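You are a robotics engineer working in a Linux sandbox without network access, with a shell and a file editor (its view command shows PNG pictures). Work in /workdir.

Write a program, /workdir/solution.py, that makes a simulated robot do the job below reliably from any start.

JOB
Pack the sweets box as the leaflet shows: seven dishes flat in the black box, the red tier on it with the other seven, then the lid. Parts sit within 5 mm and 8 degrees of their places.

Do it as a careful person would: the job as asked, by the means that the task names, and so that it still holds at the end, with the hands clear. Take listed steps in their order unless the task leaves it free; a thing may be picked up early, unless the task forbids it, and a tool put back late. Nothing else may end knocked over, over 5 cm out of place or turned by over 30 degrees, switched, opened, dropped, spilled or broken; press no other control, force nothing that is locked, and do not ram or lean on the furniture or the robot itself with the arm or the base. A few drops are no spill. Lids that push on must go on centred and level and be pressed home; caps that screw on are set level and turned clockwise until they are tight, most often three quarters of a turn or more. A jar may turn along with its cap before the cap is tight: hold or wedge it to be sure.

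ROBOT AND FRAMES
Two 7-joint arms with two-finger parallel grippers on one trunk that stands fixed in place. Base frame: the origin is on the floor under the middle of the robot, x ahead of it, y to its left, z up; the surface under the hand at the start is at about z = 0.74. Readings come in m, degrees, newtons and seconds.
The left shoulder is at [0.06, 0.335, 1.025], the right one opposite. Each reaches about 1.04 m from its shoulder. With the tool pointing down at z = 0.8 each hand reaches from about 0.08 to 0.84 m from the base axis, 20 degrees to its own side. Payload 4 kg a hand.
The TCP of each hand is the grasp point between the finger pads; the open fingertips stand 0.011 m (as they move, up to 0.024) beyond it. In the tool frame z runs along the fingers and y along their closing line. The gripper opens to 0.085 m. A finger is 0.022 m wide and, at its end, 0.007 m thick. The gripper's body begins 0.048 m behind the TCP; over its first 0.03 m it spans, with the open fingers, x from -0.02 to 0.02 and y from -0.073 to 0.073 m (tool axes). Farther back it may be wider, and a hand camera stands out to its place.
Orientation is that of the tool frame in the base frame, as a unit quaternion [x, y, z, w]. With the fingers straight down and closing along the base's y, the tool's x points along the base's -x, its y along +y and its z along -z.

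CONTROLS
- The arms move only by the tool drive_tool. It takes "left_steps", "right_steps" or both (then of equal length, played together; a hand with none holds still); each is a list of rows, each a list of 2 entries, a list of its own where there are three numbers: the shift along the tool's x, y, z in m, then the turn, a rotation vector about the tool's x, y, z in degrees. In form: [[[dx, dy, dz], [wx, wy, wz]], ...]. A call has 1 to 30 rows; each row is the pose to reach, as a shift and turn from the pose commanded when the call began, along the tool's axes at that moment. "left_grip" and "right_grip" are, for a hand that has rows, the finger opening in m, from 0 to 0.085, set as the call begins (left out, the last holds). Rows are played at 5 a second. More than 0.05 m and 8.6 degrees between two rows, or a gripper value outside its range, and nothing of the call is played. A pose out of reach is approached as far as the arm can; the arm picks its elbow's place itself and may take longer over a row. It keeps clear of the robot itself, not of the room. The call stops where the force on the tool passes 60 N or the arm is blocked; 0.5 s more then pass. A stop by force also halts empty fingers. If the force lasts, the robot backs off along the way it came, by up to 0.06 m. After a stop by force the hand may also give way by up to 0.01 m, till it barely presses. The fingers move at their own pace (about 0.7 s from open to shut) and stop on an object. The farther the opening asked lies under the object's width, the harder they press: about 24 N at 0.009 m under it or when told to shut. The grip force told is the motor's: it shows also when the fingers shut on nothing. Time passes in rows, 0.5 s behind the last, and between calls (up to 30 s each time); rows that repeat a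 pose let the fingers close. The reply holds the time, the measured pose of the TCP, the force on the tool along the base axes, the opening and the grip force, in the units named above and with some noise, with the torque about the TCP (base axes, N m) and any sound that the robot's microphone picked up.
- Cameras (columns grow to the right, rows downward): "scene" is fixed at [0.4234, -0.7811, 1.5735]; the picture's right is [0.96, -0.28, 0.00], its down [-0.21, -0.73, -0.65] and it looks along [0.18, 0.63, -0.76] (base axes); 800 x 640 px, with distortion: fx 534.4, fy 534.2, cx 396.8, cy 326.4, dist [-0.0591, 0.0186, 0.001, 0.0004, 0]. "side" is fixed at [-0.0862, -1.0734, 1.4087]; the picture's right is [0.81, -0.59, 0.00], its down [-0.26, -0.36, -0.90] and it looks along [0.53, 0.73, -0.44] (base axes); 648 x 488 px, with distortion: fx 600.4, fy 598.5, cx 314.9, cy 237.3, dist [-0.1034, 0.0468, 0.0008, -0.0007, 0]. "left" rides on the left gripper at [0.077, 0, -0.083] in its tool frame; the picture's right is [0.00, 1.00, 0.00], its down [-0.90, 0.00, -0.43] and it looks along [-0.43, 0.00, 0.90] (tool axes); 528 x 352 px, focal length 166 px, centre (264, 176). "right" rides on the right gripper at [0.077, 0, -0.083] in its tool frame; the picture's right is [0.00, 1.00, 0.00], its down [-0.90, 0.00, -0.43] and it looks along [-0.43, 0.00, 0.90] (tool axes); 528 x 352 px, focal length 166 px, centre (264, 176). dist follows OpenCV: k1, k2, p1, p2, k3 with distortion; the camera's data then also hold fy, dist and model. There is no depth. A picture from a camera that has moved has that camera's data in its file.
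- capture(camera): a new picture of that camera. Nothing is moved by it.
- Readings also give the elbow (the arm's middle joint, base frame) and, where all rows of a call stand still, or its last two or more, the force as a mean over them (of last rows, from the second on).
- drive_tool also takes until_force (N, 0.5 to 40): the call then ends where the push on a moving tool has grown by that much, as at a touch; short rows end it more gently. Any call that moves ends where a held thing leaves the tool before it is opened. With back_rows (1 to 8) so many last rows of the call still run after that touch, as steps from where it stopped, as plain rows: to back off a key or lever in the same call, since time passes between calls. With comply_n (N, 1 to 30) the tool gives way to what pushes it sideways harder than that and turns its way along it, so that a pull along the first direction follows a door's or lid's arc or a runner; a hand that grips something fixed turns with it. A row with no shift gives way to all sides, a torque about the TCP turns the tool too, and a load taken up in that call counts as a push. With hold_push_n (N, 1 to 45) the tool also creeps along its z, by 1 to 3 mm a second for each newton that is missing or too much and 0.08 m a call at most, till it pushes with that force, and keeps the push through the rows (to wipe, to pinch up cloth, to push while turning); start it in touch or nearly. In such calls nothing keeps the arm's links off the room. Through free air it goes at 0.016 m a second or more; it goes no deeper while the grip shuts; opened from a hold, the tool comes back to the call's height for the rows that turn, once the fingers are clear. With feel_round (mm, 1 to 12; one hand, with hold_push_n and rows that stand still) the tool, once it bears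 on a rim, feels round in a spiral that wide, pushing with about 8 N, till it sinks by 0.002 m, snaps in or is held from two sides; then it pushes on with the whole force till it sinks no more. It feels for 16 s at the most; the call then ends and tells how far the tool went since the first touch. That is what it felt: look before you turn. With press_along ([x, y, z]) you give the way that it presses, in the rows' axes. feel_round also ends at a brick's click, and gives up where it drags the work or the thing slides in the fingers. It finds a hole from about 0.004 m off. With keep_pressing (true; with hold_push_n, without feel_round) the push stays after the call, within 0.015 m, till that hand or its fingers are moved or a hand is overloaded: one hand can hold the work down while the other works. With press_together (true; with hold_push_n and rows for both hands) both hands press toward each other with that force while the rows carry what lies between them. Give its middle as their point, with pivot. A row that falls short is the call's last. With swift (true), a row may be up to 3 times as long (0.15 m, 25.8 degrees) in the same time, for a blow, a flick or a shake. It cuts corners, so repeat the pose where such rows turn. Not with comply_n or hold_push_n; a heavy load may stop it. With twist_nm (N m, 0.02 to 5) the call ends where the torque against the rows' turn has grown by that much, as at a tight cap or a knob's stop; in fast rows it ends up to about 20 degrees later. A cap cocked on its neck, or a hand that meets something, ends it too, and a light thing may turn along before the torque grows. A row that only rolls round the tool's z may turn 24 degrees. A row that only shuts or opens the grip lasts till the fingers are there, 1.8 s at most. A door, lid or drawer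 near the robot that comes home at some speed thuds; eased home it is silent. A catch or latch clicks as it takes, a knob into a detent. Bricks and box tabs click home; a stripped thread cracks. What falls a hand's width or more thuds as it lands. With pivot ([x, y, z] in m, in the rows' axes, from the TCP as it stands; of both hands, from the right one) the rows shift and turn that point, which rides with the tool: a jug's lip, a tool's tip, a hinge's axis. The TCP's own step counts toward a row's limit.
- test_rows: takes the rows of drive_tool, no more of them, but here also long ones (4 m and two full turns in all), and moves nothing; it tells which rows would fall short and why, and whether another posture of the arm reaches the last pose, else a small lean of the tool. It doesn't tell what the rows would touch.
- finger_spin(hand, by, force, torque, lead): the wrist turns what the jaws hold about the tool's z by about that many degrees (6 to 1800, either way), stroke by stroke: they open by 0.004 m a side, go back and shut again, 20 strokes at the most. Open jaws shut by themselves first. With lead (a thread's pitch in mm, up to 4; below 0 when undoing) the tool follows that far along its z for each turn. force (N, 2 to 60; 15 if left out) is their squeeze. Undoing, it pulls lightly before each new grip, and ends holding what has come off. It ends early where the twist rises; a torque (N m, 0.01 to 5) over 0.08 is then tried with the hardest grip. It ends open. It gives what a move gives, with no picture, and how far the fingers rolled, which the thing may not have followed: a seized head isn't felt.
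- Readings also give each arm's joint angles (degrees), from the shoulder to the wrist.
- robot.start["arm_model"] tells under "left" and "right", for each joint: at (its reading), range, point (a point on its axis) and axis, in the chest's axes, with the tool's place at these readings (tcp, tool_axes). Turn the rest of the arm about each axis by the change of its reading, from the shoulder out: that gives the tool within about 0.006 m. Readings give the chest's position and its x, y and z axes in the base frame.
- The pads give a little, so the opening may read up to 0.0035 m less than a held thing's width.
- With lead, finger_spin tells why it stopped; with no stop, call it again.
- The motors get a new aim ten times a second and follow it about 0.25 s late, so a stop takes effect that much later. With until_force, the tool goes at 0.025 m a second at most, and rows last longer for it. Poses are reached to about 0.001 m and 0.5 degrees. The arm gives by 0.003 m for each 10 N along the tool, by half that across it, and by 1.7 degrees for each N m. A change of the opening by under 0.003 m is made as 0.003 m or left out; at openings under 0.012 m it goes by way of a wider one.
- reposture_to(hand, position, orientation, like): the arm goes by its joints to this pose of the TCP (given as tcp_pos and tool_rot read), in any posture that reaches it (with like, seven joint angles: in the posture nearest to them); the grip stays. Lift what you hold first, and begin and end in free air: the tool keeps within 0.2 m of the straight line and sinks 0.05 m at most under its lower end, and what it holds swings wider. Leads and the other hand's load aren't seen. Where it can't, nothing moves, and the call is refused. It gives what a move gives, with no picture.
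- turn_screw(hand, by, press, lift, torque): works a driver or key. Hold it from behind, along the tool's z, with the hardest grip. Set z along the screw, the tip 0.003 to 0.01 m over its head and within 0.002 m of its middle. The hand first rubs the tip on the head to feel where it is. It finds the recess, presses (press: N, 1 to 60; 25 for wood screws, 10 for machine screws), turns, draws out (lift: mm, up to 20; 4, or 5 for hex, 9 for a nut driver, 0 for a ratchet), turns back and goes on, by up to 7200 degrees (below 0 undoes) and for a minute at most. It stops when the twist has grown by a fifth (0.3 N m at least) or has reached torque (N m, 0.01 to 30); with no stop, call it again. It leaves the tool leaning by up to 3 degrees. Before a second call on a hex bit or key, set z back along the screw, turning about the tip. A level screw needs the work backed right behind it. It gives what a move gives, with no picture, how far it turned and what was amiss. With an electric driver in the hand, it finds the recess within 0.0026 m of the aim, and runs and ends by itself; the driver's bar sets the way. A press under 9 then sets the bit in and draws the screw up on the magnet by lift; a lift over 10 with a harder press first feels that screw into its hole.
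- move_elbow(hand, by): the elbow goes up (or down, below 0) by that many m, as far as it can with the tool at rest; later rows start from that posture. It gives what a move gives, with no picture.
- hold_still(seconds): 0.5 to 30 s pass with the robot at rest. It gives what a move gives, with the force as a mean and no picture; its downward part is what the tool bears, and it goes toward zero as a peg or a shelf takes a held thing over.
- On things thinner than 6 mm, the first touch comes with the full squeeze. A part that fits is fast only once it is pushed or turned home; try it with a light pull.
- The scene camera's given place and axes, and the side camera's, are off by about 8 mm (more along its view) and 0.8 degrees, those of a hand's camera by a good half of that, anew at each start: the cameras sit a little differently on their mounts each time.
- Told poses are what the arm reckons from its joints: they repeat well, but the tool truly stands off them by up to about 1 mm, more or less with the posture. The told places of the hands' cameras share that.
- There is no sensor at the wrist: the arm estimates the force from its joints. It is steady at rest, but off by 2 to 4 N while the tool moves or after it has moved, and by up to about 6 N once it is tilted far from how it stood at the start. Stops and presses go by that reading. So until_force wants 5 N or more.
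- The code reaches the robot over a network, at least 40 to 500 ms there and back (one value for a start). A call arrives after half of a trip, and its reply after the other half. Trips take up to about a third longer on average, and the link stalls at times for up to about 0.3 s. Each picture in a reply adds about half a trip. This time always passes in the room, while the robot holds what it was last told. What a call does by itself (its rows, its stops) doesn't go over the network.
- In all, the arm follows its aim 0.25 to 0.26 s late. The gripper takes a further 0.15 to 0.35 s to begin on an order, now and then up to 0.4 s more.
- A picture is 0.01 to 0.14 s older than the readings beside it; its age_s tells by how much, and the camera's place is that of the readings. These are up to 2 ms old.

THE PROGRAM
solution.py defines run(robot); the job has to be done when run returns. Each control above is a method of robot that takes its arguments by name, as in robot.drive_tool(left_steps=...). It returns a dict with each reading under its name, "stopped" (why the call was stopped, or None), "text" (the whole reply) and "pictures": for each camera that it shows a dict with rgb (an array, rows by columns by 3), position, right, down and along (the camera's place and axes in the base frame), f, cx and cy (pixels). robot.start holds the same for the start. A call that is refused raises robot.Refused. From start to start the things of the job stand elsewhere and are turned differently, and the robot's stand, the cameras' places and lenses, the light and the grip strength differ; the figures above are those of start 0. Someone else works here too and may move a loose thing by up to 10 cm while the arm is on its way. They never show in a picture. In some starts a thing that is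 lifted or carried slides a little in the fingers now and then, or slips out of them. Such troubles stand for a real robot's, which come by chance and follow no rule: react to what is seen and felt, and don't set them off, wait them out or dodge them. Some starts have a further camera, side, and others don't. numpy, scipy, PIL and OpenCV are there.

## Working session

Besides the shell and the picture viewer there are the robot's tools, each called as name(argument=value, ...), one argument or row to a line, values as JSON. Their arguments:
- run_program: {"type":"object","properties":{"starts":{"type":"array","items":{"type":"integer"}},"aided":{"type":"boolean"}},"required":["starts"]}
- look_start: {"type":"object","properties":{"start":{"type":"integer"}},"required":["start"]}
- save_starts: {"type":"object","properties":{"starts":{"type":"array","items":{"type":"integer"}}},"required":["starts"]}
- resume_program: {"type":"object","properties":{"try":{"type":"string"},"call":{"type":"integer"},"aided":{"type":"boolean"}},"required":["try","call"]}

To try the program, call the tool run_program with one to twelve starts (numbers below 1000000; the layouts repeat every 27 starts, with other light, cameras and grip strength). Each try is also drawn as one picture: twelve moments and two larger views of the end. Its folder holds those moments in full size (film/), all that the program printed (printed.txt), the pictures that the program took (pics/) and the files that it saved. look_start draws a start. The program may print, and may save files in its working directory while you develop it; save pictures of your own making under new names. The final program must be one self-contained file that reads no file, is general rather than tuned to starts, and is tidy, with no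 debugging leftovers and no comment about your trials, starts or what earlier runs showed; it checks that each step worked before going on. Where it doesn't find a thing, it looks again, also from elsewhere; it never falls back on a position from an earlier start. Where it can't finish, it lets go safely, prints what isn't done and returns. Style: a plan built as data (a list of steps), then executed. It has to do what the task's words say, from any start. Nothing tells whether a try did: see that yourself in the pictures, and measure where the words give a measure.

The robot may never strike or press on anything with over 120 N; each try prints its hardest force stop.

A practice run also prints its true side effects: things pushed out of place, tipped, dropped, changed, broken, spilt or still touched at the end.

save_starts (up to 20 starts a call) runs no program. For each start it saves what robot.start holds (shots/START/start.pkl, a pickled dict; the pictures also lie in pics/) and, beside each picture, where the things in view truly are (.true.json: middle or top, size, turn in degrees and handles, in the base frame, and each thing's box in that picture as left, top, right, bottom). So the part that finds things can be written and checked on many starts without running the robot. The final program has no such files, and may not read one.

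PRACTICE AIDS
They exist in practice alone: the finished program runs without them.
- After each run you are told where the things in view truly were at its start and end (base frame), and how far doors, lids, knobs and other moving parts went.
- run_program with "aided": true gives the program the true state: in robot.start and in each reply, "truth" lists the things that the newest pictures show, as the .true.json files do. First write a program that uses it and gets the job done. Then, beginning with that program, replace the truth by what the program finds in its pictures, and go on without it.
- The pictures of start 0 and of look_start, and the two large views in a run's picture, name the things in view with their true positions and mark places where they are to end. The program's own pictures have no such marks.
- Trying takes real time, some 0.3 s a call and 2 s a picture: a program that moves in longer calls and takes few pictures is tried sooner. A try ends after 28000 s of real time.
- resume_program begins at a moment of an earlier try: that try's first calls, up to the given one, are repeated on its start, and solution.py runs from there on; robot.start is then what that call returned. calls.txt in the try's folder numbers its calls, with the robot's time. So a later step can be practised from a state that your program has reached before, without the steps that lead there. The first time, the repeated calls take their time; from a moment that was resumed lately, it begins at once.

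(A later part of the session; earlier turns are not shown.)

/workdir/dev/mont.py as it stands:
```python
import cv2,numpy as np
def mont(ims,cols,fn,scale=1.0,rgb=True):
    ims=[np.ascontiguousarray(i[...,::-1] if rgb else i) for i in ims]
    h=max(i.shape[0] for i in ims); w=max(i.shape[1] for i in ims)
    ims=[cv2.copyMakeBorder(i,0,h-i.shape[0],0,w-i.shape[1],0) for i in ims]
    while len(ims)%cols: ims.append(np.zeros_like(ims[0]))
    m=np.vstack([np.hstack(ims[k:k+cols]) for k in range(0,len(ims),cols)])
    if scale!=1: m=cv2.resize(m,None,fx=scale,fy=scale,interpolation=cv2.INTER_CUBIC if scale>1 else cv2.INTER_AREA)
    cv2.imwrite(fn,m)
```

```bash
cd /workdir; ls; ls dev tmp runs; cat dev/p1_model.py
```

```text
dev
pics
runs
shots
solution.py
start0
tmp
dev:
e1.py
exp_common.py
geo.py
geo2.py
lib.py
mont.py
p1_model.py
p2_vision.py
sift_ba.py
truth.py

runs:
003_start2
004_start0
005_start0
006_start2
007_start2

tmp:
built.py
cams.py
det.py
det0.pkl
det1.pkl
det_s.py
fit2.pkl
g.py
lay.png
layouts.py
leaf.png
m1.png
m2.png
r.py
things2.pkl
"""Pack the sweets box: a tangram of dishes, the red tier, a flower of dishes, the lid.

Every part is found and measured with the hand cameras by fitting the edges of its model to the
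pictures. Lengths are in metres, angles in degrees unless a name says otherwise.
"""
import itertools
from dataclasses import dataclass, field

import cv2
import numpy as np
from scipy.spatial.transform import Rotation

# ---------------------------------------------------------------- rigid motions

UP = np.array([0.0, 0.0, 1.0])


def turn(rotvec):
    """Rotation matrix of a rotation vector in radians."""
    return cv2.Rodrigues(np.asarray(rotvec, float))[0]


def rotvec(rot):
    return Rotation.from_matrix(rot).as_rotvec()


def rot_z(degrees):
    return turn(UP * np.radians(degrees))


def frame(position, rot=np.eye(3)):
    pose = np.eye(4)
    pose[:3, :3], pose[:3, 3] = rot, position
    return pose


def flat(x, y, z, yaw):
    return frame([x, y, z], rot_z(yaw))


def inverse(pose):
    return frame(-pose[:3, :3].T @ pose[:3, 3], pose[:3, :3].T)


def apply(pose, points):
    return np.asarray(points) @ pose[:3, :3].T + pose[:3, 3]


def shifted(pose, by):
    return frame(pose[:3, 3] + by, pose[:3, :3])


def nudged(pose, step):
    """The pose shifted by step[:3] and turned about its own origin by step[3:] (base axes, radians)."""
    return frame(pose[:3, 3] + step[:3], turn(step[3:]) @ pose[:3, :3])


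def yaw_of(pose):
    return np.degrees(np.arctan2(pose[1, 0] - pose[0, 1], pose[0, 0] + pose[1, 1]))


def tilt_of(pose):
    return np.degrees(np.arccos(np.clip(pose[2, 2], -1, 1)))


def wrap(angle, period=360.0):
    return (angle + period / 2) % period - period / 2


def unit(vectors):
    return vectors / np.maximum(np.linalg.norm(vectors, axis=-1, keepdims=True), 1e-12)


# ---------------------------------------------------------------- the parts and the leaflet

TABLE = 0.74
PATTERN = 0.086
DISH_GAP, DISH_HEIGHT, DISH_RIM = 0.001, 0.0275, 0.004
DISH_CHAMFER, KNOB_RADIUS, KNOB_TOP = 0.0026, 0.0079, 0.0436
BOX_HALF, BOX_HEIGHT, BOX_WALL, BOX_FLOOR = 0.0915, 0.058, 0.0045, 0.004
FOOT = 0.006
LID_TOP, LID_KNOB_RADIUS, LID_KNOB_TOP = 0.0114, 0.0147, 0.0378

HEX_X, HEX_Y = 0.54, 0.54 * np.sqrt(0.75)
TANGRAM = [("red", [(-1, 1), (0, 0), (1, 1)]),
           ("red", [(-1, -1), (0, 0), (-1, 1)]),
           ("green", [(1, 0), (0, -1), (1, -1)]),
           ("blue", [(-1, -1), (0, -1), (0.5, -0.5), (-0.5, -0.5)]),
           ("yellow", [(1, 1), (0.5, 0.5), (1, 0)]),
           ("white", [(0, 0), (0.5, -0.5), (1, 0), (0.5, 0.5)]),
           ("yellow", [(0.5, -0.5), (0, 0), (-0.5, -0.5)])]
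FLOWER = [("purple", [(-1, 1), (-1, 0), (-HEX_X, 0), (-HEX_X / 2, HEX_Y), (-0.5, 1)]),
          ("teal", [(1, 1), (0.5, 1), (HEX_X / 2, HEX_Y), (HEX_X, 0), (1, 0)]),
          ("purple", [(1, -1), (1, 0), (HEX_X, 0), (HEX_X / 2, -HEX_Y), (0.5, -1)]),
          ("teal", [(-1, -1), (-0.5, -1), (-HEX_X / 2, -HEX_Y), (-HEX_X, 0), (-1, 0)]),
          ("pink", [(0.5, 1), (-0.5, 1), (-HEX_X / 2, HEX_Y), (HEX_X / 2, HEX_Y)]),
          ("pink", [(-0.5, -1), (0.5, -1), (HEX_X / 2, -HEX_Y), (-HEX_X / 2, -HEX_Y)]),
          ("orange", [(HEX_X * np.cos(a), HEX_X * np.sin(a)) for a in np.radians(range(0, 360, 60))])]
SYMMETRY = {"blue": 2, "white": 4, "orange": 6, "box": 4, "tier": 4, "lid": 4}

OUTER, INNER, BOTTOM, KNOB = range(4)


def outward(polygon):
    """Outward normals of the sides of an anticlockwise polygon."""
    sides = unit(np.roll(polygon, -1, 0) - polygon)
    return np.column_stack([sides[:, 1], -sides[:, 0]])


def inset(polygon, by):
    after = outward(polygon)
    before = np.roll(after, 1, 0)
    return polygon - by * (before + after) / (1 + np.sum(before * after, 1, keepdims=True))


def centroid(polygon):
    after = np.roll(polygon, -1, 0)
    areas = polygon[:, 0] * after[:, 1] - polygon[:, 1] * after[:, 0]
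    return (polygon + after).T @ areas / (3 * areas.sum())


def square(half):
    return half * np.array([(-1.0, -1), (1, -1), (1, 1), (-1, 1)])


def circle(radius, corners=16):
    angles = np.arange(corners) * 2 * np.pi / corners
    return radius * np.column_stack([np.cos(angles), np.sin(angles)])


def at_height(points, z):
    return np.column_stack([points, np.full(len(points), z)])


class Solid:
    """An upright convex prism."""

    def __init__(self, polygon, low, high):
        normals = outward(polygon)
        self.normals = np.vstack([at_height(normals, 0), UP, -UP])
        self.offsets = np.r_[np.sum(normals * polygon, 1), high, -low]
        self.corners = np.vstack([at_height(polygon, low), at_height(polygon, high)])

    def depth(self, points):
        """How deep the points lie inside; below zero, about how far outside."""
        return (self.offsets - points @ self.normals.T).min(-1)

    def blocks(self, eye, points, margin):
        """Which of the sight lines from the eye to the points pass through the solid grown by the margin."""
        room = self.offsets + margin - self.normals @ eye
        rate = (points - eye) @ self.normals.T
        cut = room / np.where(np.abs(rate) < 1e-12, 1e-12, rate)
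        enter = np.where(rate < 0, cut, 0).max(1)
        leave = np.where(rate >= 0, cut, 1).min(1)
        return np.maximum(enter, 0) < np.minimum(leave, 1)


class Shape:
    """The model of one kind of part: convex solids, and points along the edges that show in pictures."""

    def __init__(self, name, outline, top):
        self.name, self.outline, self.top = name, outline, top
        self.period = 360.0 / SYMMETRY.get(name, 1)
        self.radius = np.linalg.norm(outline, axis=1).max()
        self.solids = []
        self.points, self.tangents, self.sides = np.zeros((3, 0, 3))
        self.edges = np.zeros(0, int)

    def add_points(self, points, tangent, side, edge):
        count = len(points)
        self.points = np.vstack([self.points, points])
        self.tangents = np.vstack([self.tangents, np.tile(tangent, (count, 1))])
        self.sides = np.vstack([self.sides, np.tile(side, (count, 1))])
        self.edges = np.r_[self.edges, np.full(count, edge)]

    def add_ring(self, polygon, z, edge, spacing, spare):
        """Points round a level polygon; 'sides' are the normals of the upright faces that meet there."""
        for start, end, normal in zip(polygon, np.roll(polygon, -1, 0), outward(polygon)):
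            length = np.linalg.norm(end - start)
            count = max(1, int((length - 2 * spare) / spacing))
            along = spare + (np.arange(count) + 0.5) * (length - 2 * spare) / count
            tangent = (end - start) / length
            side = -normal if edge == INNER else normal
            self.add_points(at_height(start + along[:, None] * tangent, z), [*tangent, 0], [*side, 0], edge)


def dish_shape(name, outline):
    shape = Shape(name, outline, DISH_HEIGHT)
    shape.solids = [Solid(outline, 0, DISH_HEIGHT), Solid(circle(KNOB_RADIUS, 8), DISH_HEIGHT, KNOB_TOP)]
    shape.add_ring(outline, DISH_HEIGHT, OUTER, 0.0025, 0.005)
    shape.add_ring(inset(outline, DISH_RIM), DISH_HEIGHT, INNER, 0.0025, 0.003)
    shape.add_ring(outline, DISH_CHAMFER, BOTTOM, 0.005, 0.005)
    shape.add_ring(circle(KNOB_RADIUS), KNOB_TOP, KNOB, 1, 0)
    return shape


def tray_shape(name, foot):
    top = foot + BOX_HEIGHT
    outer, inner = square(BOX_HALF), square(BOX_HALF - BOX_WALL)
    shape = Shape(name, outer, top)
    shape.solids = [Solid(np.array([outer[k - 1], outer[k], inner[k], inner[k - 1]]), foot, top) for k in range(4)]
    shape.solids.append(Solid(outer, foot, foot + BOX_FLOOR))
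    shape.add_ring(outer, top, OUTER, 0.004, 0.004)
    shape.add_ring(inner, top, INNER, 0.004, 0.004)
    shape.add_ring(outer, foot + 0.0006, BOTTOM, 0.006, 0.004)
    return shape


def lid_shape():
    shape = Shape("lid", square(BOX_HALF), LID_TOP)
    shape.solids = [Solid(shape.outline, FOOT, LID_TOP), Solid(circle(LID_KNOB_RADIUS, 8), LID_TOP, LID_KNOB_TOP)]
    shape.add_ring(shape.outline, LID_TOP, OUTER, 0.004, 0.004)
    shape.add_ring(shape.outline, FOOT, BOTTOM, 0.004, 0.004)
    shape.add_ring(circle(LID_KNOB_RADIUS, 24), LID_KNOB_TOP, KNOB, 1, 0)
    return shape


def heading(vector):
    return np.degrees(np.arctan2(vector[1], vector[0]))


def read_pattern(pattern, shapes):
    """The places (kind, x, y, yaw) of a pattern's dishes in their tray; adds each new kind to the shapes."""
    places = []
    for name, corners in pattern:
        tile = PATTERN * np.array(corners, float)
        middle = centroid(tile)
        outline = inset(tile, DISH_GAP) - middle
        if name not in shapes:
            shapes[name] = dish_shape(name, outline)
        first = shapes[name].outline
        places.append((name, *middle, heading(outline[1] - outline[0]) - heading(first[1] - first[0])))
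    return places


SHAPES = {"box": tray_shape("box", 0), "tier": tray_shape("tier", FOOT), "lid": lid_shape()}
PLACES = {"box": read_pattern(TANGRAM, SHAPES), "tier": read_pattern(FLOWER, SHAPES)}


@dataclass(eq=False)
class Part:
    """A real part: its model and, once found, its pose (origin under its middle, z up)."""
    shape: Shape
    pose: np.ndarray = None
    packed: bool = False

    @property
    def name(self):
        return self.shape.name

    def solids(self):
        return [(self.pose, solid) for solid in self.shape.solids]


# ---------------------------------------------------------------- the gripper

ALONG_X = frame([0, 0, 0], np.array([[0.0, 0, 1], [1, 0, 0], [0, 1, 0]]))
CAMERA_IN_TOOL = frame([0.0763, 0.0007, -0.0822],
                       np.column_stack([[0, 1, 0], [-0.9026, 0, -0.4305], [-0.4305, 0, 0.9026]]))


def fingertip(opening):
    """How far the fingertips stand beyond the TCP."""
    return np.interp(opening, [0.015, 0.035, 0.06, 0.085], [0.0245, 0.0235, 0.019, 0.011])


def gripper_solids(opening):
    """The fingers, their links and the gripper's body, as (pose in the tool frame, solid)."""
    y, z = opening / 2, fingertip(opening)
    sections = [(0.011, [(y, z), (y, z - 0.04), (y + 0.014, z - 0.04), (y + 0.012, z - 0.012), (y + 0.007, z)]),
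                (0.0135, [(y, z - 0.04), (y, z - 0.06), (y + 0.035, z - 0.06), (y + 0.035, z - 0.048),
                          (y + 0.016, z - 0.04)]),
                (0.0195, [(y + 0.001, z - 0.052), (0.007, -0.075), (0.022, -0.075), (y + 0.017, z - 0.052)]),
                (0.0135, [(y + 0.018, z - 0.048), (0.03, -0.095), (0.076, -0.095), (0.076, -0.072),
                          (y + 0.035, z - 0.048)])]
    solids = [Solid(np.array([(-0.045, -0.12), (0.045, -0.12), (0.035, -0.052), (-0.035, -0.052)]), -0.022, 0.022)]
    for half, section in sections:
        section = np.array(section)
        solids += [Solid(section, -half, half), Solid((section * [-1, 1])[::-1], -half, half)]
    return [(ALONG_X, solid) for solid in solids]
```

```bash
cd /workdir; cat dev/p2_vision.py; cat dev/lib.py; cat dev/truth.py; cat dev/exp_common.py
```

```text
# ---------------------------------------------------------------- seeing

HUES = {"red": 4, "green": 115, "blue": 214, "yellow": 45, "purple": 272, "teal": 176, "pink": 348, "orange": 26,
        "tier": 3, "lid": 3, "gold": 45}
OPPONENT = np.array([[1 / 3, 1 / 3, 1 / 3], [2 / 3, -1 / 3, -1 / 3], [0, 0.577, -0.577]], np.float32)
PROFILE_STEP = 0.5


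def ramp(value, low, high):
    return np.clip((value - low) / (high - low), 0, 1)


@dataclass(eq=False)
class Mount:
    """How a hand camera truly sits, against where it is told to be."""
    pose: np.ndarray = field(default_factory=lambda: np.eye(4))
    known: bool = False


class View:
    """A hand camera's picture, as brightness (the table has 1) and two colour channels."""

    def __init__(self, picture, mount, opening):
        rgb = picture["rgb"].astype(np.float32)
        high, low = rgb.max(2), rgb.min(2)
        grey = (high - low < 0.25 * high) & (low > 70)
        white = np.median(rgb[grey], 0) if grey.sum() > 2000 else np.full(3, 160, np.float32)
        self.image = (rgb / white) @ OPPONENT.T
        u, _, vt = np.linalg.svd(np.column_stack([picture["right"], picture["down"], picture["along"]]))
        self.told = frame(picture["position"], u @ vt)
        self.focal, self.centre = picture["f"], np.array([picture["cx"], picture["cy"]]) - 0.5
        self.mount, self.slack = mount, np.zeros(6)
        self.tool = self.told @ inverse(CAMERA_IN_TOOL)
        self.gripper = [(self.tool @ pose, solid) for pose, solid in gripper_solids(opening)]

    @property
    def pose(self):
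        return nudged(self.told @ self.mount.pose, self.slack)

    def project(self, points):
        """Pixels and depths of points."""
        local = apply(inverse(self.pose), points)
        depth = np.maximum(local[..., 2], 1e-3)
        return self.focal * local[..., :2] / depth[..., None] + self.centre, depth

    def shows(self, points, others=(), border=4):
        """Which points lie in the picture, hidden neither by the gripper nor by the other solids."""
        pixels, depth = self.project(points)
        seen = (depth > 0.02) & np.all((pixels > border) & (pixels < np.array(self.image.shape[1::-1]) - 1 - border), 1)
        eye = self.pose[:3, 3]
        for solids, margin in ((self.gripper, 0.002 if self.mount.known else 0.006), (others, 0.0005)):
            for pose, solid in solids:
                back = inverse(pose)
                seen[seen] = ~solid.blocks(apply(back, eye), apply(back, points[seen]), margin)
        return seen

    def sample(self, pixels):
        pixels = pixels.astype(np.float32)
        return cv2.remap(self.image, pixels[..., 0], pixels[..., 1], cv2.INTER_CUBIC, borderMode=cv2.BORDER_REPLICATE)


def likeness(colour, pixels):
    """From 0 to 1, how well the pixels could show a surface of that colour."""
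    light, chroma = pixels[..., 0], np.hypot(pixels[..., 1], pixels[..., 2])
    if colour == "box":
        return ramp(light, 0.95, 0.65) * ramp(chroma, 0.16, 0.08)
    if colour == "white":
        return ramp(light, 0.6, 0.9) * ramp(chroma, 0.14, 0.07)
    hue = np.degrees(np.arctan2(pixels[..., 2], pixels[..., 1]))
    return ramp(np.abs(wrap(hue - HUES[colour])), 26, 12) * ramp(chroma, 0.03, 0.1)


def edge_sense(colour, edge, facing, slope, size):
    """From 0 to 1, whether the picture changes the way it does at this edge of a part.

    slope is the change toward the part's surface, size its length; facing tells where the edge's upright
    face is turned to the camera.
    """
    brighter = slope[..., 0] / size
    if colour == "box":
        sense = -brighter if edge == BOTTOM else np.where(facing, brighter, -brighter if edge == OUTER else 1)
    else:
        sense = -brighter if edge == BOTTOM else brighter
        if colour != "white":
            hue = np.radians(HUES[colour])
            sense = np.maximum(sense, (slope[..., 1] * np.cos(hue) + slope[..., 2] * np.sin(hue)) / size)
    return ramp(sense, -0.05, 0.25)


def strength(size):
    return size ** 2 / (size ** 2 + 0.035 ** 2)


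class Evidence:
    """The edges that one picture shows near the visible model points of a part."""

    def __init__(self, view, part, others, reach):
        shape, pose, camera = part.shape, part.pose, view.pose
        points = apply(pose, shape.points)
        rays = unit(camera[:3, 3] - points)
        sides, up = shape.sides @ pose[:3, :3].T, pose[:3, 2]
        slant = np.sum(rays * sides, 1)
        pixels, depth = view.project(points)
        across = unit(np.cross(shape.tangents @ pose[:3, :3].T, rays))
        across *= np.sign(np.sum(across * np.where((shape.edges == BOTTOM)[:, None], up, -sides), 1))[:, None]
        local = across @ camera[:3, :3]
        normals = unit(local[:, :2])
        gains = across * (view.focal / depth / np.maximum(np.linalg.norm(local[:, :2], axis=1), 1e-6))[:, None]
        wall = np.abs(gains @ up) * (shape.top - shape.points[:, 2].min())
        clear = np.where(slant > 0, wall > 3, shape.edges != BOTTOM) | (shape.edges == INNER) | (shape.edges == KNOB)
        keep = np.flatnonzero(clear & (rays @ up > 0.2))
        lifted = points[keep] + 0.002 * rays[keep] + 0.001 * (sides[keep] + up)
        keep = keep[view.shows(lifted, others)]
        self.view, self.part, self.index = view, part, keep
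        self.pixels, self.normals, self.gains, self.facing = pixels[keep], normals[keep], gains[keep], slant[keep] > 0
        self.steps = np.arange(-reach, reach + 1e-6, PROFILE_STEP)
        self.peaks = np.zeros((2, len(keep), len(self.steps)))
        if len(keep):
            self.find_peaks()

    def find_peaks(self):
        """Along each point's normal: where the colour changes fastest, and how much that is like the edge sought."""
        pad = 5
        steps = self.steps[0] + PROFILE_STEP * np.arange(-pad, len(self.steps) + pad)
        line = self.pixels[:, None] + steps[None, :, None] * self.normals[:, None]
        aside = self.normals[:, None, ::-1] * [1, -1]
        colours = sum(self.view.sample(line + k * aside) for k in (-1.2, 0, 1.2)) / 3

        def ahead(by):
            return colours[:, pad - 1 + by:colours.shape[1] - pad + 1 + by]

        slope = (ahead(1) - ahead(-1)) * 0.4 + (ahead(2) - ahead(-2)) * 0.3
        size, fit = np.linalg.norm(slope, axis=-1) + 1e-6, np.zeros(slope.shape[:2])
        name, edges = self.part.name, self.part.shape.edges[self.index]
        for edge in np.unique(edges):
            rows = edges == edge
            colour = "gold" if (name, edge) == ("lid", KNOB) else name
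            fit[rows] = (edge_sense(colour, edge, self.facing[rows, None], slope[rows], size[rows])
                         * (0.2 + 0.8 * likeness(colour, ahead(3)[rows])))
        before, here, after = size[:, :-2], size[:, 1:-1], size[:, 2:]
        top = (here >= before) & (here > after)
        exact = 0.5 * (before - after) / np.minimum(before - 2 * here + after, -1e-9)
        self.peaks[0] = self.steps + PROFILE_STEP * np.clip(exact, -0.5, 0.5)
        self.peaks[1] = top * fit[:, 1:-1] * strength(here)

    def points(self):
        return apply(self.part.pose, self.part.shape.points[self.index])

    def match(self, width):
        """For each point: how far (pixels) the likeliest edge lies from it now, and the weight of that match."""
        moved = np.sum((self.view.project(self.points())[0] - self.pixels) * self.normals, 1)
        misses = self.peaks[0] - moved[:, None]
        weights = self.peaks[1] * np.exp(-0.5 * (misses / width) ** 2)
        best = weights.argmax(1)[:, None]
        return np.take_along_axis(misses, best, 1)[:, 0], np.take_along_axis(weights, best, 1)[:, 0]

    def jacobian(self, pivot):
        """Pixels along the normals for a shift of the part and for its turn about the pivot."""
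        return np.hstack([self.gains, np.cross(self.points() - pivot, self.gains)])

    def rate(self, trials, width):
        """The summed edge strength that the points would meet after each trial step of the part."""
        spread = np.exp(-0.5 * ((self.steps[:, None] - self.steps) / width) ** 2)
        table = np.pad((self.peaks[1][:, :, None] * spread).max(1), ((0, 0), (1, 1))).astype(np.float32)
        moved = trials.astype(np.float32) @ self.jacobian(self.part.pose[:3, 3]).T.astype(np.float32)
        cells = np.clip(np.rint((moved - self.steps[0]) / PROFILE_STEP + 1), 0, table.shape[1] - 1).astype(np.int32)
        return table[np.arange(len(table)), cells].sum(1)


def obstacles(parts, but=None):
    return [solid for part in parts if part is not but and part.pose is not None for solid in part.solids()]


def spread(shift, height, lean, yaw):
    """Standard deviations of a pose along and about the base axes, from millimetres and degrees."""
    return np.r_[np.array([shift, shift, height]) / 1000, np.radians([lean, lean, yaw])]


RESTING, LOOSE = spread(50, 0.4, 0.1, 50), spread(50, 20, 15, 50)
ARM_SLACK, MOUNT_SPREAD = spread(0.6, 0.4, 0.08, 0.06), spread(6, 6, 0.7, 0.7)
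EDGE_NOISE = 0.6


def difference(pose, reference):
    return np.r_[pose[:3, 3] - reference[:3, 3], rotvec(pose[:3, :3] @ reference[:3, :3].T)]


def search(views, part, others, shift, angle):
    """Slide and turn the part on its support, within these bounds, to where its edges meet the most edges."""
    for _ in range(2):
        step = max(shift / 9, 0.0004)
        shifts = np.arange(-shift, shift + 1e-9, step)
        angles = np.radians(angle) * np.linspace(-1, 1, 2 * int(min(10, 1 + np.radians(angle) * part.shape.radius / step)) + 1)
        trials = np.zeros((len(shifts) ** 2 * len(angles), 6))
        trials[:, [0, 1, 5]] = list(itertools.product(shifts, shifts, angles))
        rates = -1e-3 * np.linalg.norm(trials, axis=1)
        for view in views:
            scale = view.focal / max(view.project(part.pose[:3, 3] + UP * part.shape.top)[1], 0.08)
            reach = min(40.0, np.ceil(3 + scale * (1.4 * shift + np.radians(angle) * part.shape.radius)))
            evidence = Evidence(view, part, others, reach)
            if len(evidence.index):
                rates = rates + evidence.rate(trials, max(0.7, 0.6 * step * scale))
        part.pose = nudged(part.pose, trials[rates.argmax()])
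        shift, angle = min(shift, 2.5 * step), min(angle, max(2.0, angle / 3))
        if shift < 0.002:
            break


def adjust(views, priors, parts, mounts=(), widths=(1.5, 0.8)):
    """Least-squares fit of poses to the pictures' edges.

    priors maps each part to be fitted to (expected pose, its spread); the other parts only hide edges.
    The mounts given are fitted too. Returns for each part the edge weight found, the number of points
    looked for, and the standard deviations of its pose.
    """
    blocks = [*priors, *mounts, *(views if len(views) > 1 else [])]
    column = {block: slice(6 * k, 6 * k + 6) for k, block in enumerate(blocks)}
    for width in widths:
        found = [Evidence(view, part, obstacles(parts, part), 2 + 2 * np.ceil(width))
                 for view in views for part in priors]
        found = [evidence for evidence in found if len(evidence.index)]
        for _ in range(4):
            normal, pull = np.zeros((6 * len(blocks),) * 2), np.zeros(6 * len(blocks))
            for block in blocks:
                if block in priors:
                    off, sigma = difference(block.pose, priors[block][0]), priors[block][1]
                elif block in mounts:
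                    off, sigma = difference(block.pose, np.eye(4)), MOUNT_SPREAD
                else:
                    off, sigma = block.slack, ARM_SLACK
                normal[column[block], column[block]] += np.diag(sigma ** -2.0)
                pull[column[block]] -= off / sigma ** 2
            for evidence in found:
                misses, weights = evidence.match(width)
                view = evidence.view
                by_camera = -evidence.jacobian(view.pose[:3, 3])
                terms = [(evidence.part, evidence.jacobian(evidence.part.pose[:3, 3])), (view, by_camera),
                         (view.mount, by_camera @ np.kron(np.eye(2), view.told[:3, :3]))]
                terms = [(column[block], jacobian) for block, jacobian in terms if block in column]
                for rows, first in terms:
                    weighted = first.T * weights / EDGE_NOISE ** 2
                    pull[rows] += weighted @ misses
                    for columns, second in terms:
                        normal[rows, columns] += weighted @ second
            step = np.linalg.solve(normal, pull)
            for block in blocks:
                if isinstance(block, View):
                    block.slack = block.slack + step[column[block]]
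                else:
                    block.pose = nudged(block.pose, step[column[block]])
    sigmas = np.sqrt(np.diag(np.linalg.inv(normal)))
    return {part: Fit(sum(evidence.match(1.0)[1].sum() for evidence in found if evidence.part is part),
                      sum(len(evidence.index) for evidence in found if evidence.part is part), sigmas[column[part]])
            for part in priors}


@dataclass
class Fit:
    weight: float
    count: int
    sigmas: np.ndarray

    @property
    def share(self):
        return self.weight / max(self.count, 25)


class Plan:
    """A picture laid onto a level plane, with how its colours change in each direction."""
    CELL, TURNS = 0.002, 24

    def __init__(self, view, corner, cells, z):
        x, y = np.meshgrid(*(corner[k] + self.CELL * np.arange(cells) for k in (0, 1)), indexing="ij")
        points = np.dstack([x, y, np.full_like(x, z)])
        self.image = view.sample(np.clip(view.project(points)[0], -10, 2000))
        coarse = points[2::4, 2::4]
        shown = view.shows(coarse.reshape(-1, 3)).reshape(coarse.shape[:2]).astype(np.float32)
        self.shown = cv2.resize(shown, (cells, cells))
        self.to_camera = (view.pose[:3, 3] - points)[..., :2].astype(np.float32)
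        self.slopes = [cv2.Sobel(self.image, cv2.CV_32F, dx, 1 - dx, scale=1 / 8) for dx in (0, 1)]
        self.steepest = sum(np.sum(slope ** 2, -1) for slope in self.slopes) + 1e-9

    def responses(self, colour, edge):
        """For each direction of an edge's upright face: how much each cell looks like that edge."""
        like = 0.15 + 0.85 * likeness(colour, self.image)
        maps = []
        for angle in np.arange(self.TURNS) * 2 * np.pi / self.TURNS:
            side = np.array([np.cos(angle), np.sin(angle)], np.float32)
            facing = self.to_camera @ side > 0
            slope = -side[0] * self.slopes[0] - side[1] * self.slopes[1]
            size = np.sqrt(np.einsum("ijk,ijk->ij", slope, slope)) + 1e-6
            inside = cv2.warpAffine(like, np.float32([[1, 0, side[1]], [0, 1, side[0]]]), like.shape)
            response = edge_sense(colour, edge, facing, slope, size) * inside * strength(size)
            response *= (size ** 2 / self.steepest) ** 2 * (facing if edge == BOTTOM else 1)
            maps.append((response * self.shown + 0.2 * (1 - self.shown)).astype(np.float32))
        return maps


def propose(view, shape, base, around, within, count):
    """The likeliest poses of a level part of this shape that stands at the base height near a point."""
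    margin = int(shape.radius / Plan.CELL) + 2
    inner = int(2 * within / Plan.CELL)
    corner = np.asarray(around[:2]) - within - margin * Plan.CELL
    tray = shape.name in ("box", "tier")
    edges = [OUTER, BOTTOM] if tray else [OUTER] if shape.name == "lid" else [OUTER, INNER]
    plans, maps = {}, {}
    for edge in edges:
        z = base + shape.points[shape.edges == edge][0, 2]
        if z not in plans:
            plans[z] = Plan(view, corner, inner + 2 * margin, z)
        maps[edge] = plans[z].responses(shape.name, edge)
    chosen = np.flatnonzero(np.isin(shape.edges, edges))
    chosen = chosen[::max(1, len(chosen) // 50)]
    best, best_yaw = np.zeros((2, inner, inner), np.float32)
    for yaw in np.arange(0, shape.period, min(6, np.degrees(0.004 / shape.radius))):
        rot = rot_z(yaw)
        cells = np.rint(shape.points[chosen] @ rot.T / Plan.CELL).astype(int) + margin
        sides = shape.sides[chosen] @ rot.T
        turns = np.rint(np.arctan2(sides[:, 1], sides[:, 0]) / (2 * np.pi) * Plan.TURNS).astype(int) % Plan.TURNS
        total = np.zeros_like(best)
        for edge, direction, (i, j, _) in zip(shape.edges[chosen], turns, cells):
            total += maps[edge][direction][i:i + inner, j:j + inner]
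        best_yaw[total > best] = yaw
        np.maximum(best, total, out=best)
    poses = []
    while len(poses) < count and best.max() > 0.26 * len(chosen):
        i, j = np.unravel_index(best.argmax(), best.shape)
        poses.append(flat(*(corner + Plan.CELL * (np.array([i, j]) + margin)), base, best_yaw[i, j]))
        best[max(0, i - 6):i + 7, max(0, j - 6):j + 7] = 0
    return poses
import sys,pickle,json,time,os,glob
sys.path.insert(0,'/workdir/dev')
src=''.join(open(f).read() for f in sorted(glob.glob('/workdir/dev/p[0-9]_*.py')))
open('/workdir/tmp/built.py','w').write(src); sys.path.insert(0,'/workdir/tmp')
from built import *
import built
from mont import mont
np.set_printoptions(precision=3,suppress=True,linewidth=170)
def draw(view,rgb,parts,scale=3,others=True,grip=False):
    im=cv2.resize(rgb,None,fx=scale,fy=scale,interpolation=cv2.INTER_CUBIC)
    for p in parts:
        if p.pose is None: continue
        oth=[s for q in parts if q is not p and q.pose is not None for s in q.solids()]
        e=Evidence(view,p,oth,3)
        if not len(e.index): continue
        m,w=e.match(1.0)
        for u,ww in zip(e.pixels,w):
            cv2.circle(im,(int((u[0]+.5)*scale*16-8),int((u[1]+.5)*scale*16-8)),14,(0,255,255) if ww>0.3 else (255,0,255),-1,cv2.LINE_AA,4)
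    if grip:
        for pose,s in view.gripper:
            uv,d=view.project(apply(pose,s.corners)); 
            hull=cv2.convexHull(np.int32(np.clip((uv+.5)*scale,-5000,5000))); cv2.polylines(im,[hull],True,(255,255,0),1)
    return im
from lib import *
def truth_parts(T):
    out=[]
    for t in T:
        n={'sweets box':'box','upper tier':'tier','sweets box lid':'lid'}.get(t['name'],t['name'].split()[0])
        s=SHAPES[n]; off=-90 if n=='yellow' else 0
        o=s.outline@rot_z(off)[:2,:2].T; c=(o.max(0)+o.min(0))/2
        p=np.array(t['centre'][:2])-rot_z(t['yaw'])[:2,:2]@c
        out.append(Part(s,flat(*p,t['foot_top_z'][0] if 'foot_top_z' in t else TABLE,t['yaw']+off)))
    return out
def start_truth(i):
    th={}
    for c in ['scene','side','left','right']:
        for x in json.load(open(f'/workdir/shots/{i%27}/pics/000_{c}.true.json'))['things']: th[(x['name'],tuple(x['centre']))]=x
    return truth_parts(th.values())
import numpy as np, pickle, time
from scipy.spatial.transform import Rotation as Rot
np.set_printoptions(precision=4, suppress=True, linewidth=160)
def Rz(a): return Rot.from_euler('z', a, degrees=True).as_matrix()
def Ry(a): return Rot.from_euler('y', a, degrees=True).as_matrix()
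DOWN=np.diag([-1.,1,-1])
def tool(yaw, tilt=0):
    # yaw: heading of tool x (camera side); tilt>0: fingers lean toward heading (camera goes up)
    return Rz(yaw) @ Ry(-tilt) @ np.diag([1.,-1,-1])
class Ex:
    def __init__(s, robot):
        s.r=robot; s.last=robot.start; s.log=[]
        s.cur={h:[np.array(robot.start[h+'_tcp_pos']),180.,0.] for h in ('left','right')}
        s.R={h:Rot.from_quat(robot.start[h+'_tool_rot']).as_matrix() for h in ('left','right')}
    def go(s,h,p,yaw,tilt=0,grip=None,hold=1,step=0.045,**kw):
        p=np.array(p,float); p0,y0,t0=s.cur[h]
        n=int(max(1,np.ceil(np.linalg.norm(p-p0)/step),np.ceil(np.hypot(yaw-y0,tilt-t0)/7.5)))
        way=[(p0+(p-p0)*k/n,tool(y0+(yaw-y0)*k/n,t0+(tilt-t0)*k/n)) for k in range(1,n+1)]
        way+=[way[-1]]*hold
        pb,Rb=p0,s.R[h]
        while way:
            part,way=way[:30],way[30:]
            rows=[[list(map(float,Rb.T@(q-pb))),list(map(float,Rot.from_matrix(Rb.T@R).as_rotvec(degrees=True)))] for q,R in part]
            a={h+'_steps':rows}
            if grip is not None: a[h+'_grip']=grip
            t=time.time(); s.last=s.r.drive_tool(**a,**kw); pb,Rb=part[-1]
            print('go',h,p,yaw,tilt,'->',s.last[h+'_tcp_pos'],np.round(Rot.from_matrix(Rb.T@Rot.from_quat(s.last[h+'_tool_rot']).as_matrix()).as_rotvec(degrees=True),2),s.last['stopped'],'J',s.last[h+'_joint angles'],'F',s.last[h+'_contact_force'],'w',s.last[h+'_width'],'t',s.last['clock'])
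        s.cur[h]=[p,yaw,tilt]; s.R[h]=Rb
        if s.last['stopped']: s.cur[h][0]=np.array(s.last[h+'_tcp_pos'])
        return s.last
    def snap(s,h,tag=''):
        r=s.r.capture(camera=h); r=dict(r); r['read']={k:v for k,v in s.last.items() if k not in ('pictures','truth')}; r['tag']=tag; r['hand']=h; s.log.append(r); return r
    def save(s,name='log.pkl'):
        pickle.dump(s.log,open(name,'wb'))
```

View /workdir/start0/pics/000_scene.png

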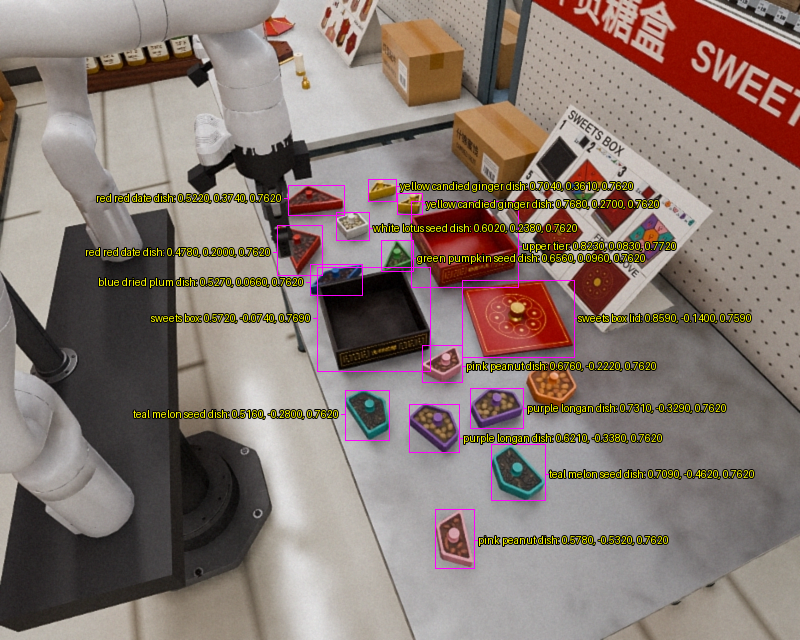

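```bash
cd /workdir; cat tmp/det.py; cat tmp/det_s.py; ls runs/005_start0 runs/006_start2 runs/007_start2; cat dev/mont.py; python3 -c "
import pickle
s=pickle.load(open('shots/0/start.pkl','rb'))
for k,v in s.items():
    if k not in('pictures','text'): print(k,str(v)[:2500])
"
```

```text
import sys; sys.path.insert(0,'dev')
from truth import *
cv2.setNumThreads(1)
rows=[]
for i in range(int(sys.argv[1]),27,2):
    s=pickle.load(open(f'shots/{i}/start.pkl','rb')); T=start_truth(i)
    for h in('left','right'):
        v=View(s['pictures'][h],Mount(),0.085); t=time.time()
        for n,sh in SHAPES.items():
            if n in ('red','green','blue','yellow','white','tier') and h=='right' or n in('purple','teal','pink','orange','lid') and h=='left': continue
            c=v.pose[:3,3]+[0.15,0,0]; found=[]
            for P in propose(v,sh,TABLE,c,0.28,4):
                p=Part(sh,P); search([v],p,[],0.003,4); f=adjust([v],{p:(p.pose,spread(50,6,0.5,50))},[p],widths=(2,1))[p]
                m=[q for q in T if q.name==n and np.linalg.norm(q.pose[:2,3]-p.pose[:2,3])<0.025 and abs(wrap(yaw_of(q.pose)-yaw_of(p.pose),sh.period))<8]
                if not any(q in found for q in m): rows.append((i,h,n,'T' if m else 'F',f.share,f.count,p.pose))
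                found+=m
            for q in T:
                if q.name==n and q not in found and np.abs(q.pose[:2,3]-c[:2]).max()<0.27:
                    rows.append((i,h,n,'M',v.shows(apply(q.pose,sh.points)).mean(),0,q.pose))
    print(i,round(time.time()-t,1),end='; ',flush=True)
pickle.dump(rows,open(f'tmp/det{sys.argv[1]}.pkl','wb'))
import pickle,numpy as np
R=pickle.load(open('tmp/det0.pkl','rb'))+pickle.load(open('tmp/det1.pkl','rb'))
print()
for n in sorted({r[2] for r in R}):
    T=sorted(r[4] for r in R if r[2]==n and r[3]=='T'); F=sorted(r[4] for r in R if r[2]==n and r[3]=='F'); M=[(r[0],round(float(r[4]),2)) for r in R if r[2]==n and r[3]=='M' and r[4]>0.7]
    print(n,len(T),np.round(np.percentile(T,[0,10,50,90]),2) if T else '','F',len(F),np.round(F[-5:],2),'missed',M)
runs/005_start0:
calls.txt
film
film.png
log.pkl
mount.pkl
pics
printed.txt
solution.py

runs/006_start2:
calls.txt
film
film.png
log.pkl
mount.pkl
pics
printed.txt
solution.py

runs/007_start2:
calls.txt
film
film.png
log.pkl
pics
printed.txt
solution.py
import cv2,numpy as np
def mont(ims,cols,fn,scale=1.0,rgb=True):
    ims=[np.ascontiguousarray(i[...,::-1] if rgb else i) for i in ims]
    h=max(i.shape[0] for i in ims); w=max(i.shape[1] for i in ims)
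    ims=[cv2.copyMakeBorder(i,0,h-i.shape[0],0,w-i.shape[1],0) for i in ims]
    while len(ims)%cols: ims.append(np.zeros_like(ims[0]))
    m=np.vstack([np.hstack(ims[k:k+cols]) for k in range(0,len(ims),cols)])
    if scale!=1: m=cv2.resize(m,None,fx=scale,fy=scale,interpolation=cv2.INTER_CUBIC if scale>1 else cv2.INTER_AREA)
    cv2.imwrite(fn,m)
stopped None
clock 0.0
left_tcp_pos [0.4322, 0.1572, 1.09]
left_tool_rot [-0.001, 1.0, 0.0, 0.0]
left_contact_force [0.0, 0.0, 0.0]
left_wrist_torque [0.0, 0.0, 0.0]
left_width 0.0852
left_grip_force 0.2
left_joint angles [1.0, 16.2, -32.5, 82.0, 8.7, 84.3, 146.6]
left_elbow [0.1741, 0.334, 1.43]
right_tcp_pos [0.429, -0.1669, 1.0979]
right_tool_rot [0.0, 1.0, 0.0, 0.0]
right_contact_force [0.0, 0.0, 0.0]
right_wrist_torque [0.0, 0.0, 0.0]
right_width 0.0852
right_grip_force 0.0
right_joint angles [-6.0, 16.4, -40.6, 81.8, 10.6, 85.7, 145.8]
right_elbow [0.1728, -0.349, 1.43]
chest position [0.0002, -0.0, 1.0248]
chest axes [[1.0, 0.0004, 0.0], [-0.0004, 1.0, 0.0], [0.0, 0.0, 1.0]]
arm_model {'left': {'at': [1.01, 16.24, -32.51, 81.97, 8.72, 84.27, 146.6], 'range': [[-175.0, 175.0], [-126.0, 126.0], [-175.0, 175.0], [2.0, 145.0], [-175.0, 175.0], [-117.0, 117.0], [-175.0, 175.0]], 'point': [[0.06, 0.33, -0.1284], [0.0601, 0.3354, 0.0], [0.119, 0.3407, 0.202], [0.1745, 0.3344, 0.4049], [0.3443, 0.215, 0.3852], [0.4323, 0.1569, 0.3746], [0.4323, 0.1568, 0.2072]], 'axis': [[0.0, 0.0, -1.0], [0.0176, 0.9998, 0.0], [0.2796, -0.0049, 0.9601], [0.5308, 0.834, -0.1503], [0.8312, -0.547, -0.0994], [0.5497, 0.8353, 0.0006], [0.0007, 0.0003, -1.0]], 'slides': [False, False, False, False, False, False, False], 'tcp': [0.4324, 0.1569, 0.0651], 'tool_axes': [[-1.0, -0.0009, -0.0007], [-0.0009, 1.0, 0.0003], [0.0007, 0.0003, -1.0]]}, 'right':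 {'at': [-5.99, 16.35, -40.56, 81.81, 10.62, 85.68, 145.77], 'range': [[-175.0, 175.0], [-126.0, 126.0], [-175.0, 175.0], [2.0, 145.0], [-175.0, 175.0], [-117.0, 117.0], [-175.0, 175.0]], 'point': [[0.06, -0.33, -0.1284], [0.0594, -0.3353, 0.0], [0.1177, -0.3479, 0.2019], [0.1732, -0.3488, 0.4049], [0.3416, -0.2267, 0.3904], [0.4288, -0.1672, 0.3825], [0.4288, -0.1671, 0.215]], 'axis': [[0.0, 0.0, 1.0], [0.1043, 0.9945, 0.0], [-0.28, 0.0294, -0.9595], [-0.5412, 0.8207, 0.1831], [-0.8247, -0.5606, 0.0751], [-0.5623, 0.827, -0.0007], [-0.0006, 0.0005, 1.0]], 'slides': [False, False, False, False, False, False, False], 'tcp': [0.4289, -0.1672, 0.073], 'tool_axes': [[-1.0, 0.0004, -0.0006], [0.0004, 1.0, -0.0005], [0.0006, -0.0005, -1.0]]}}
```

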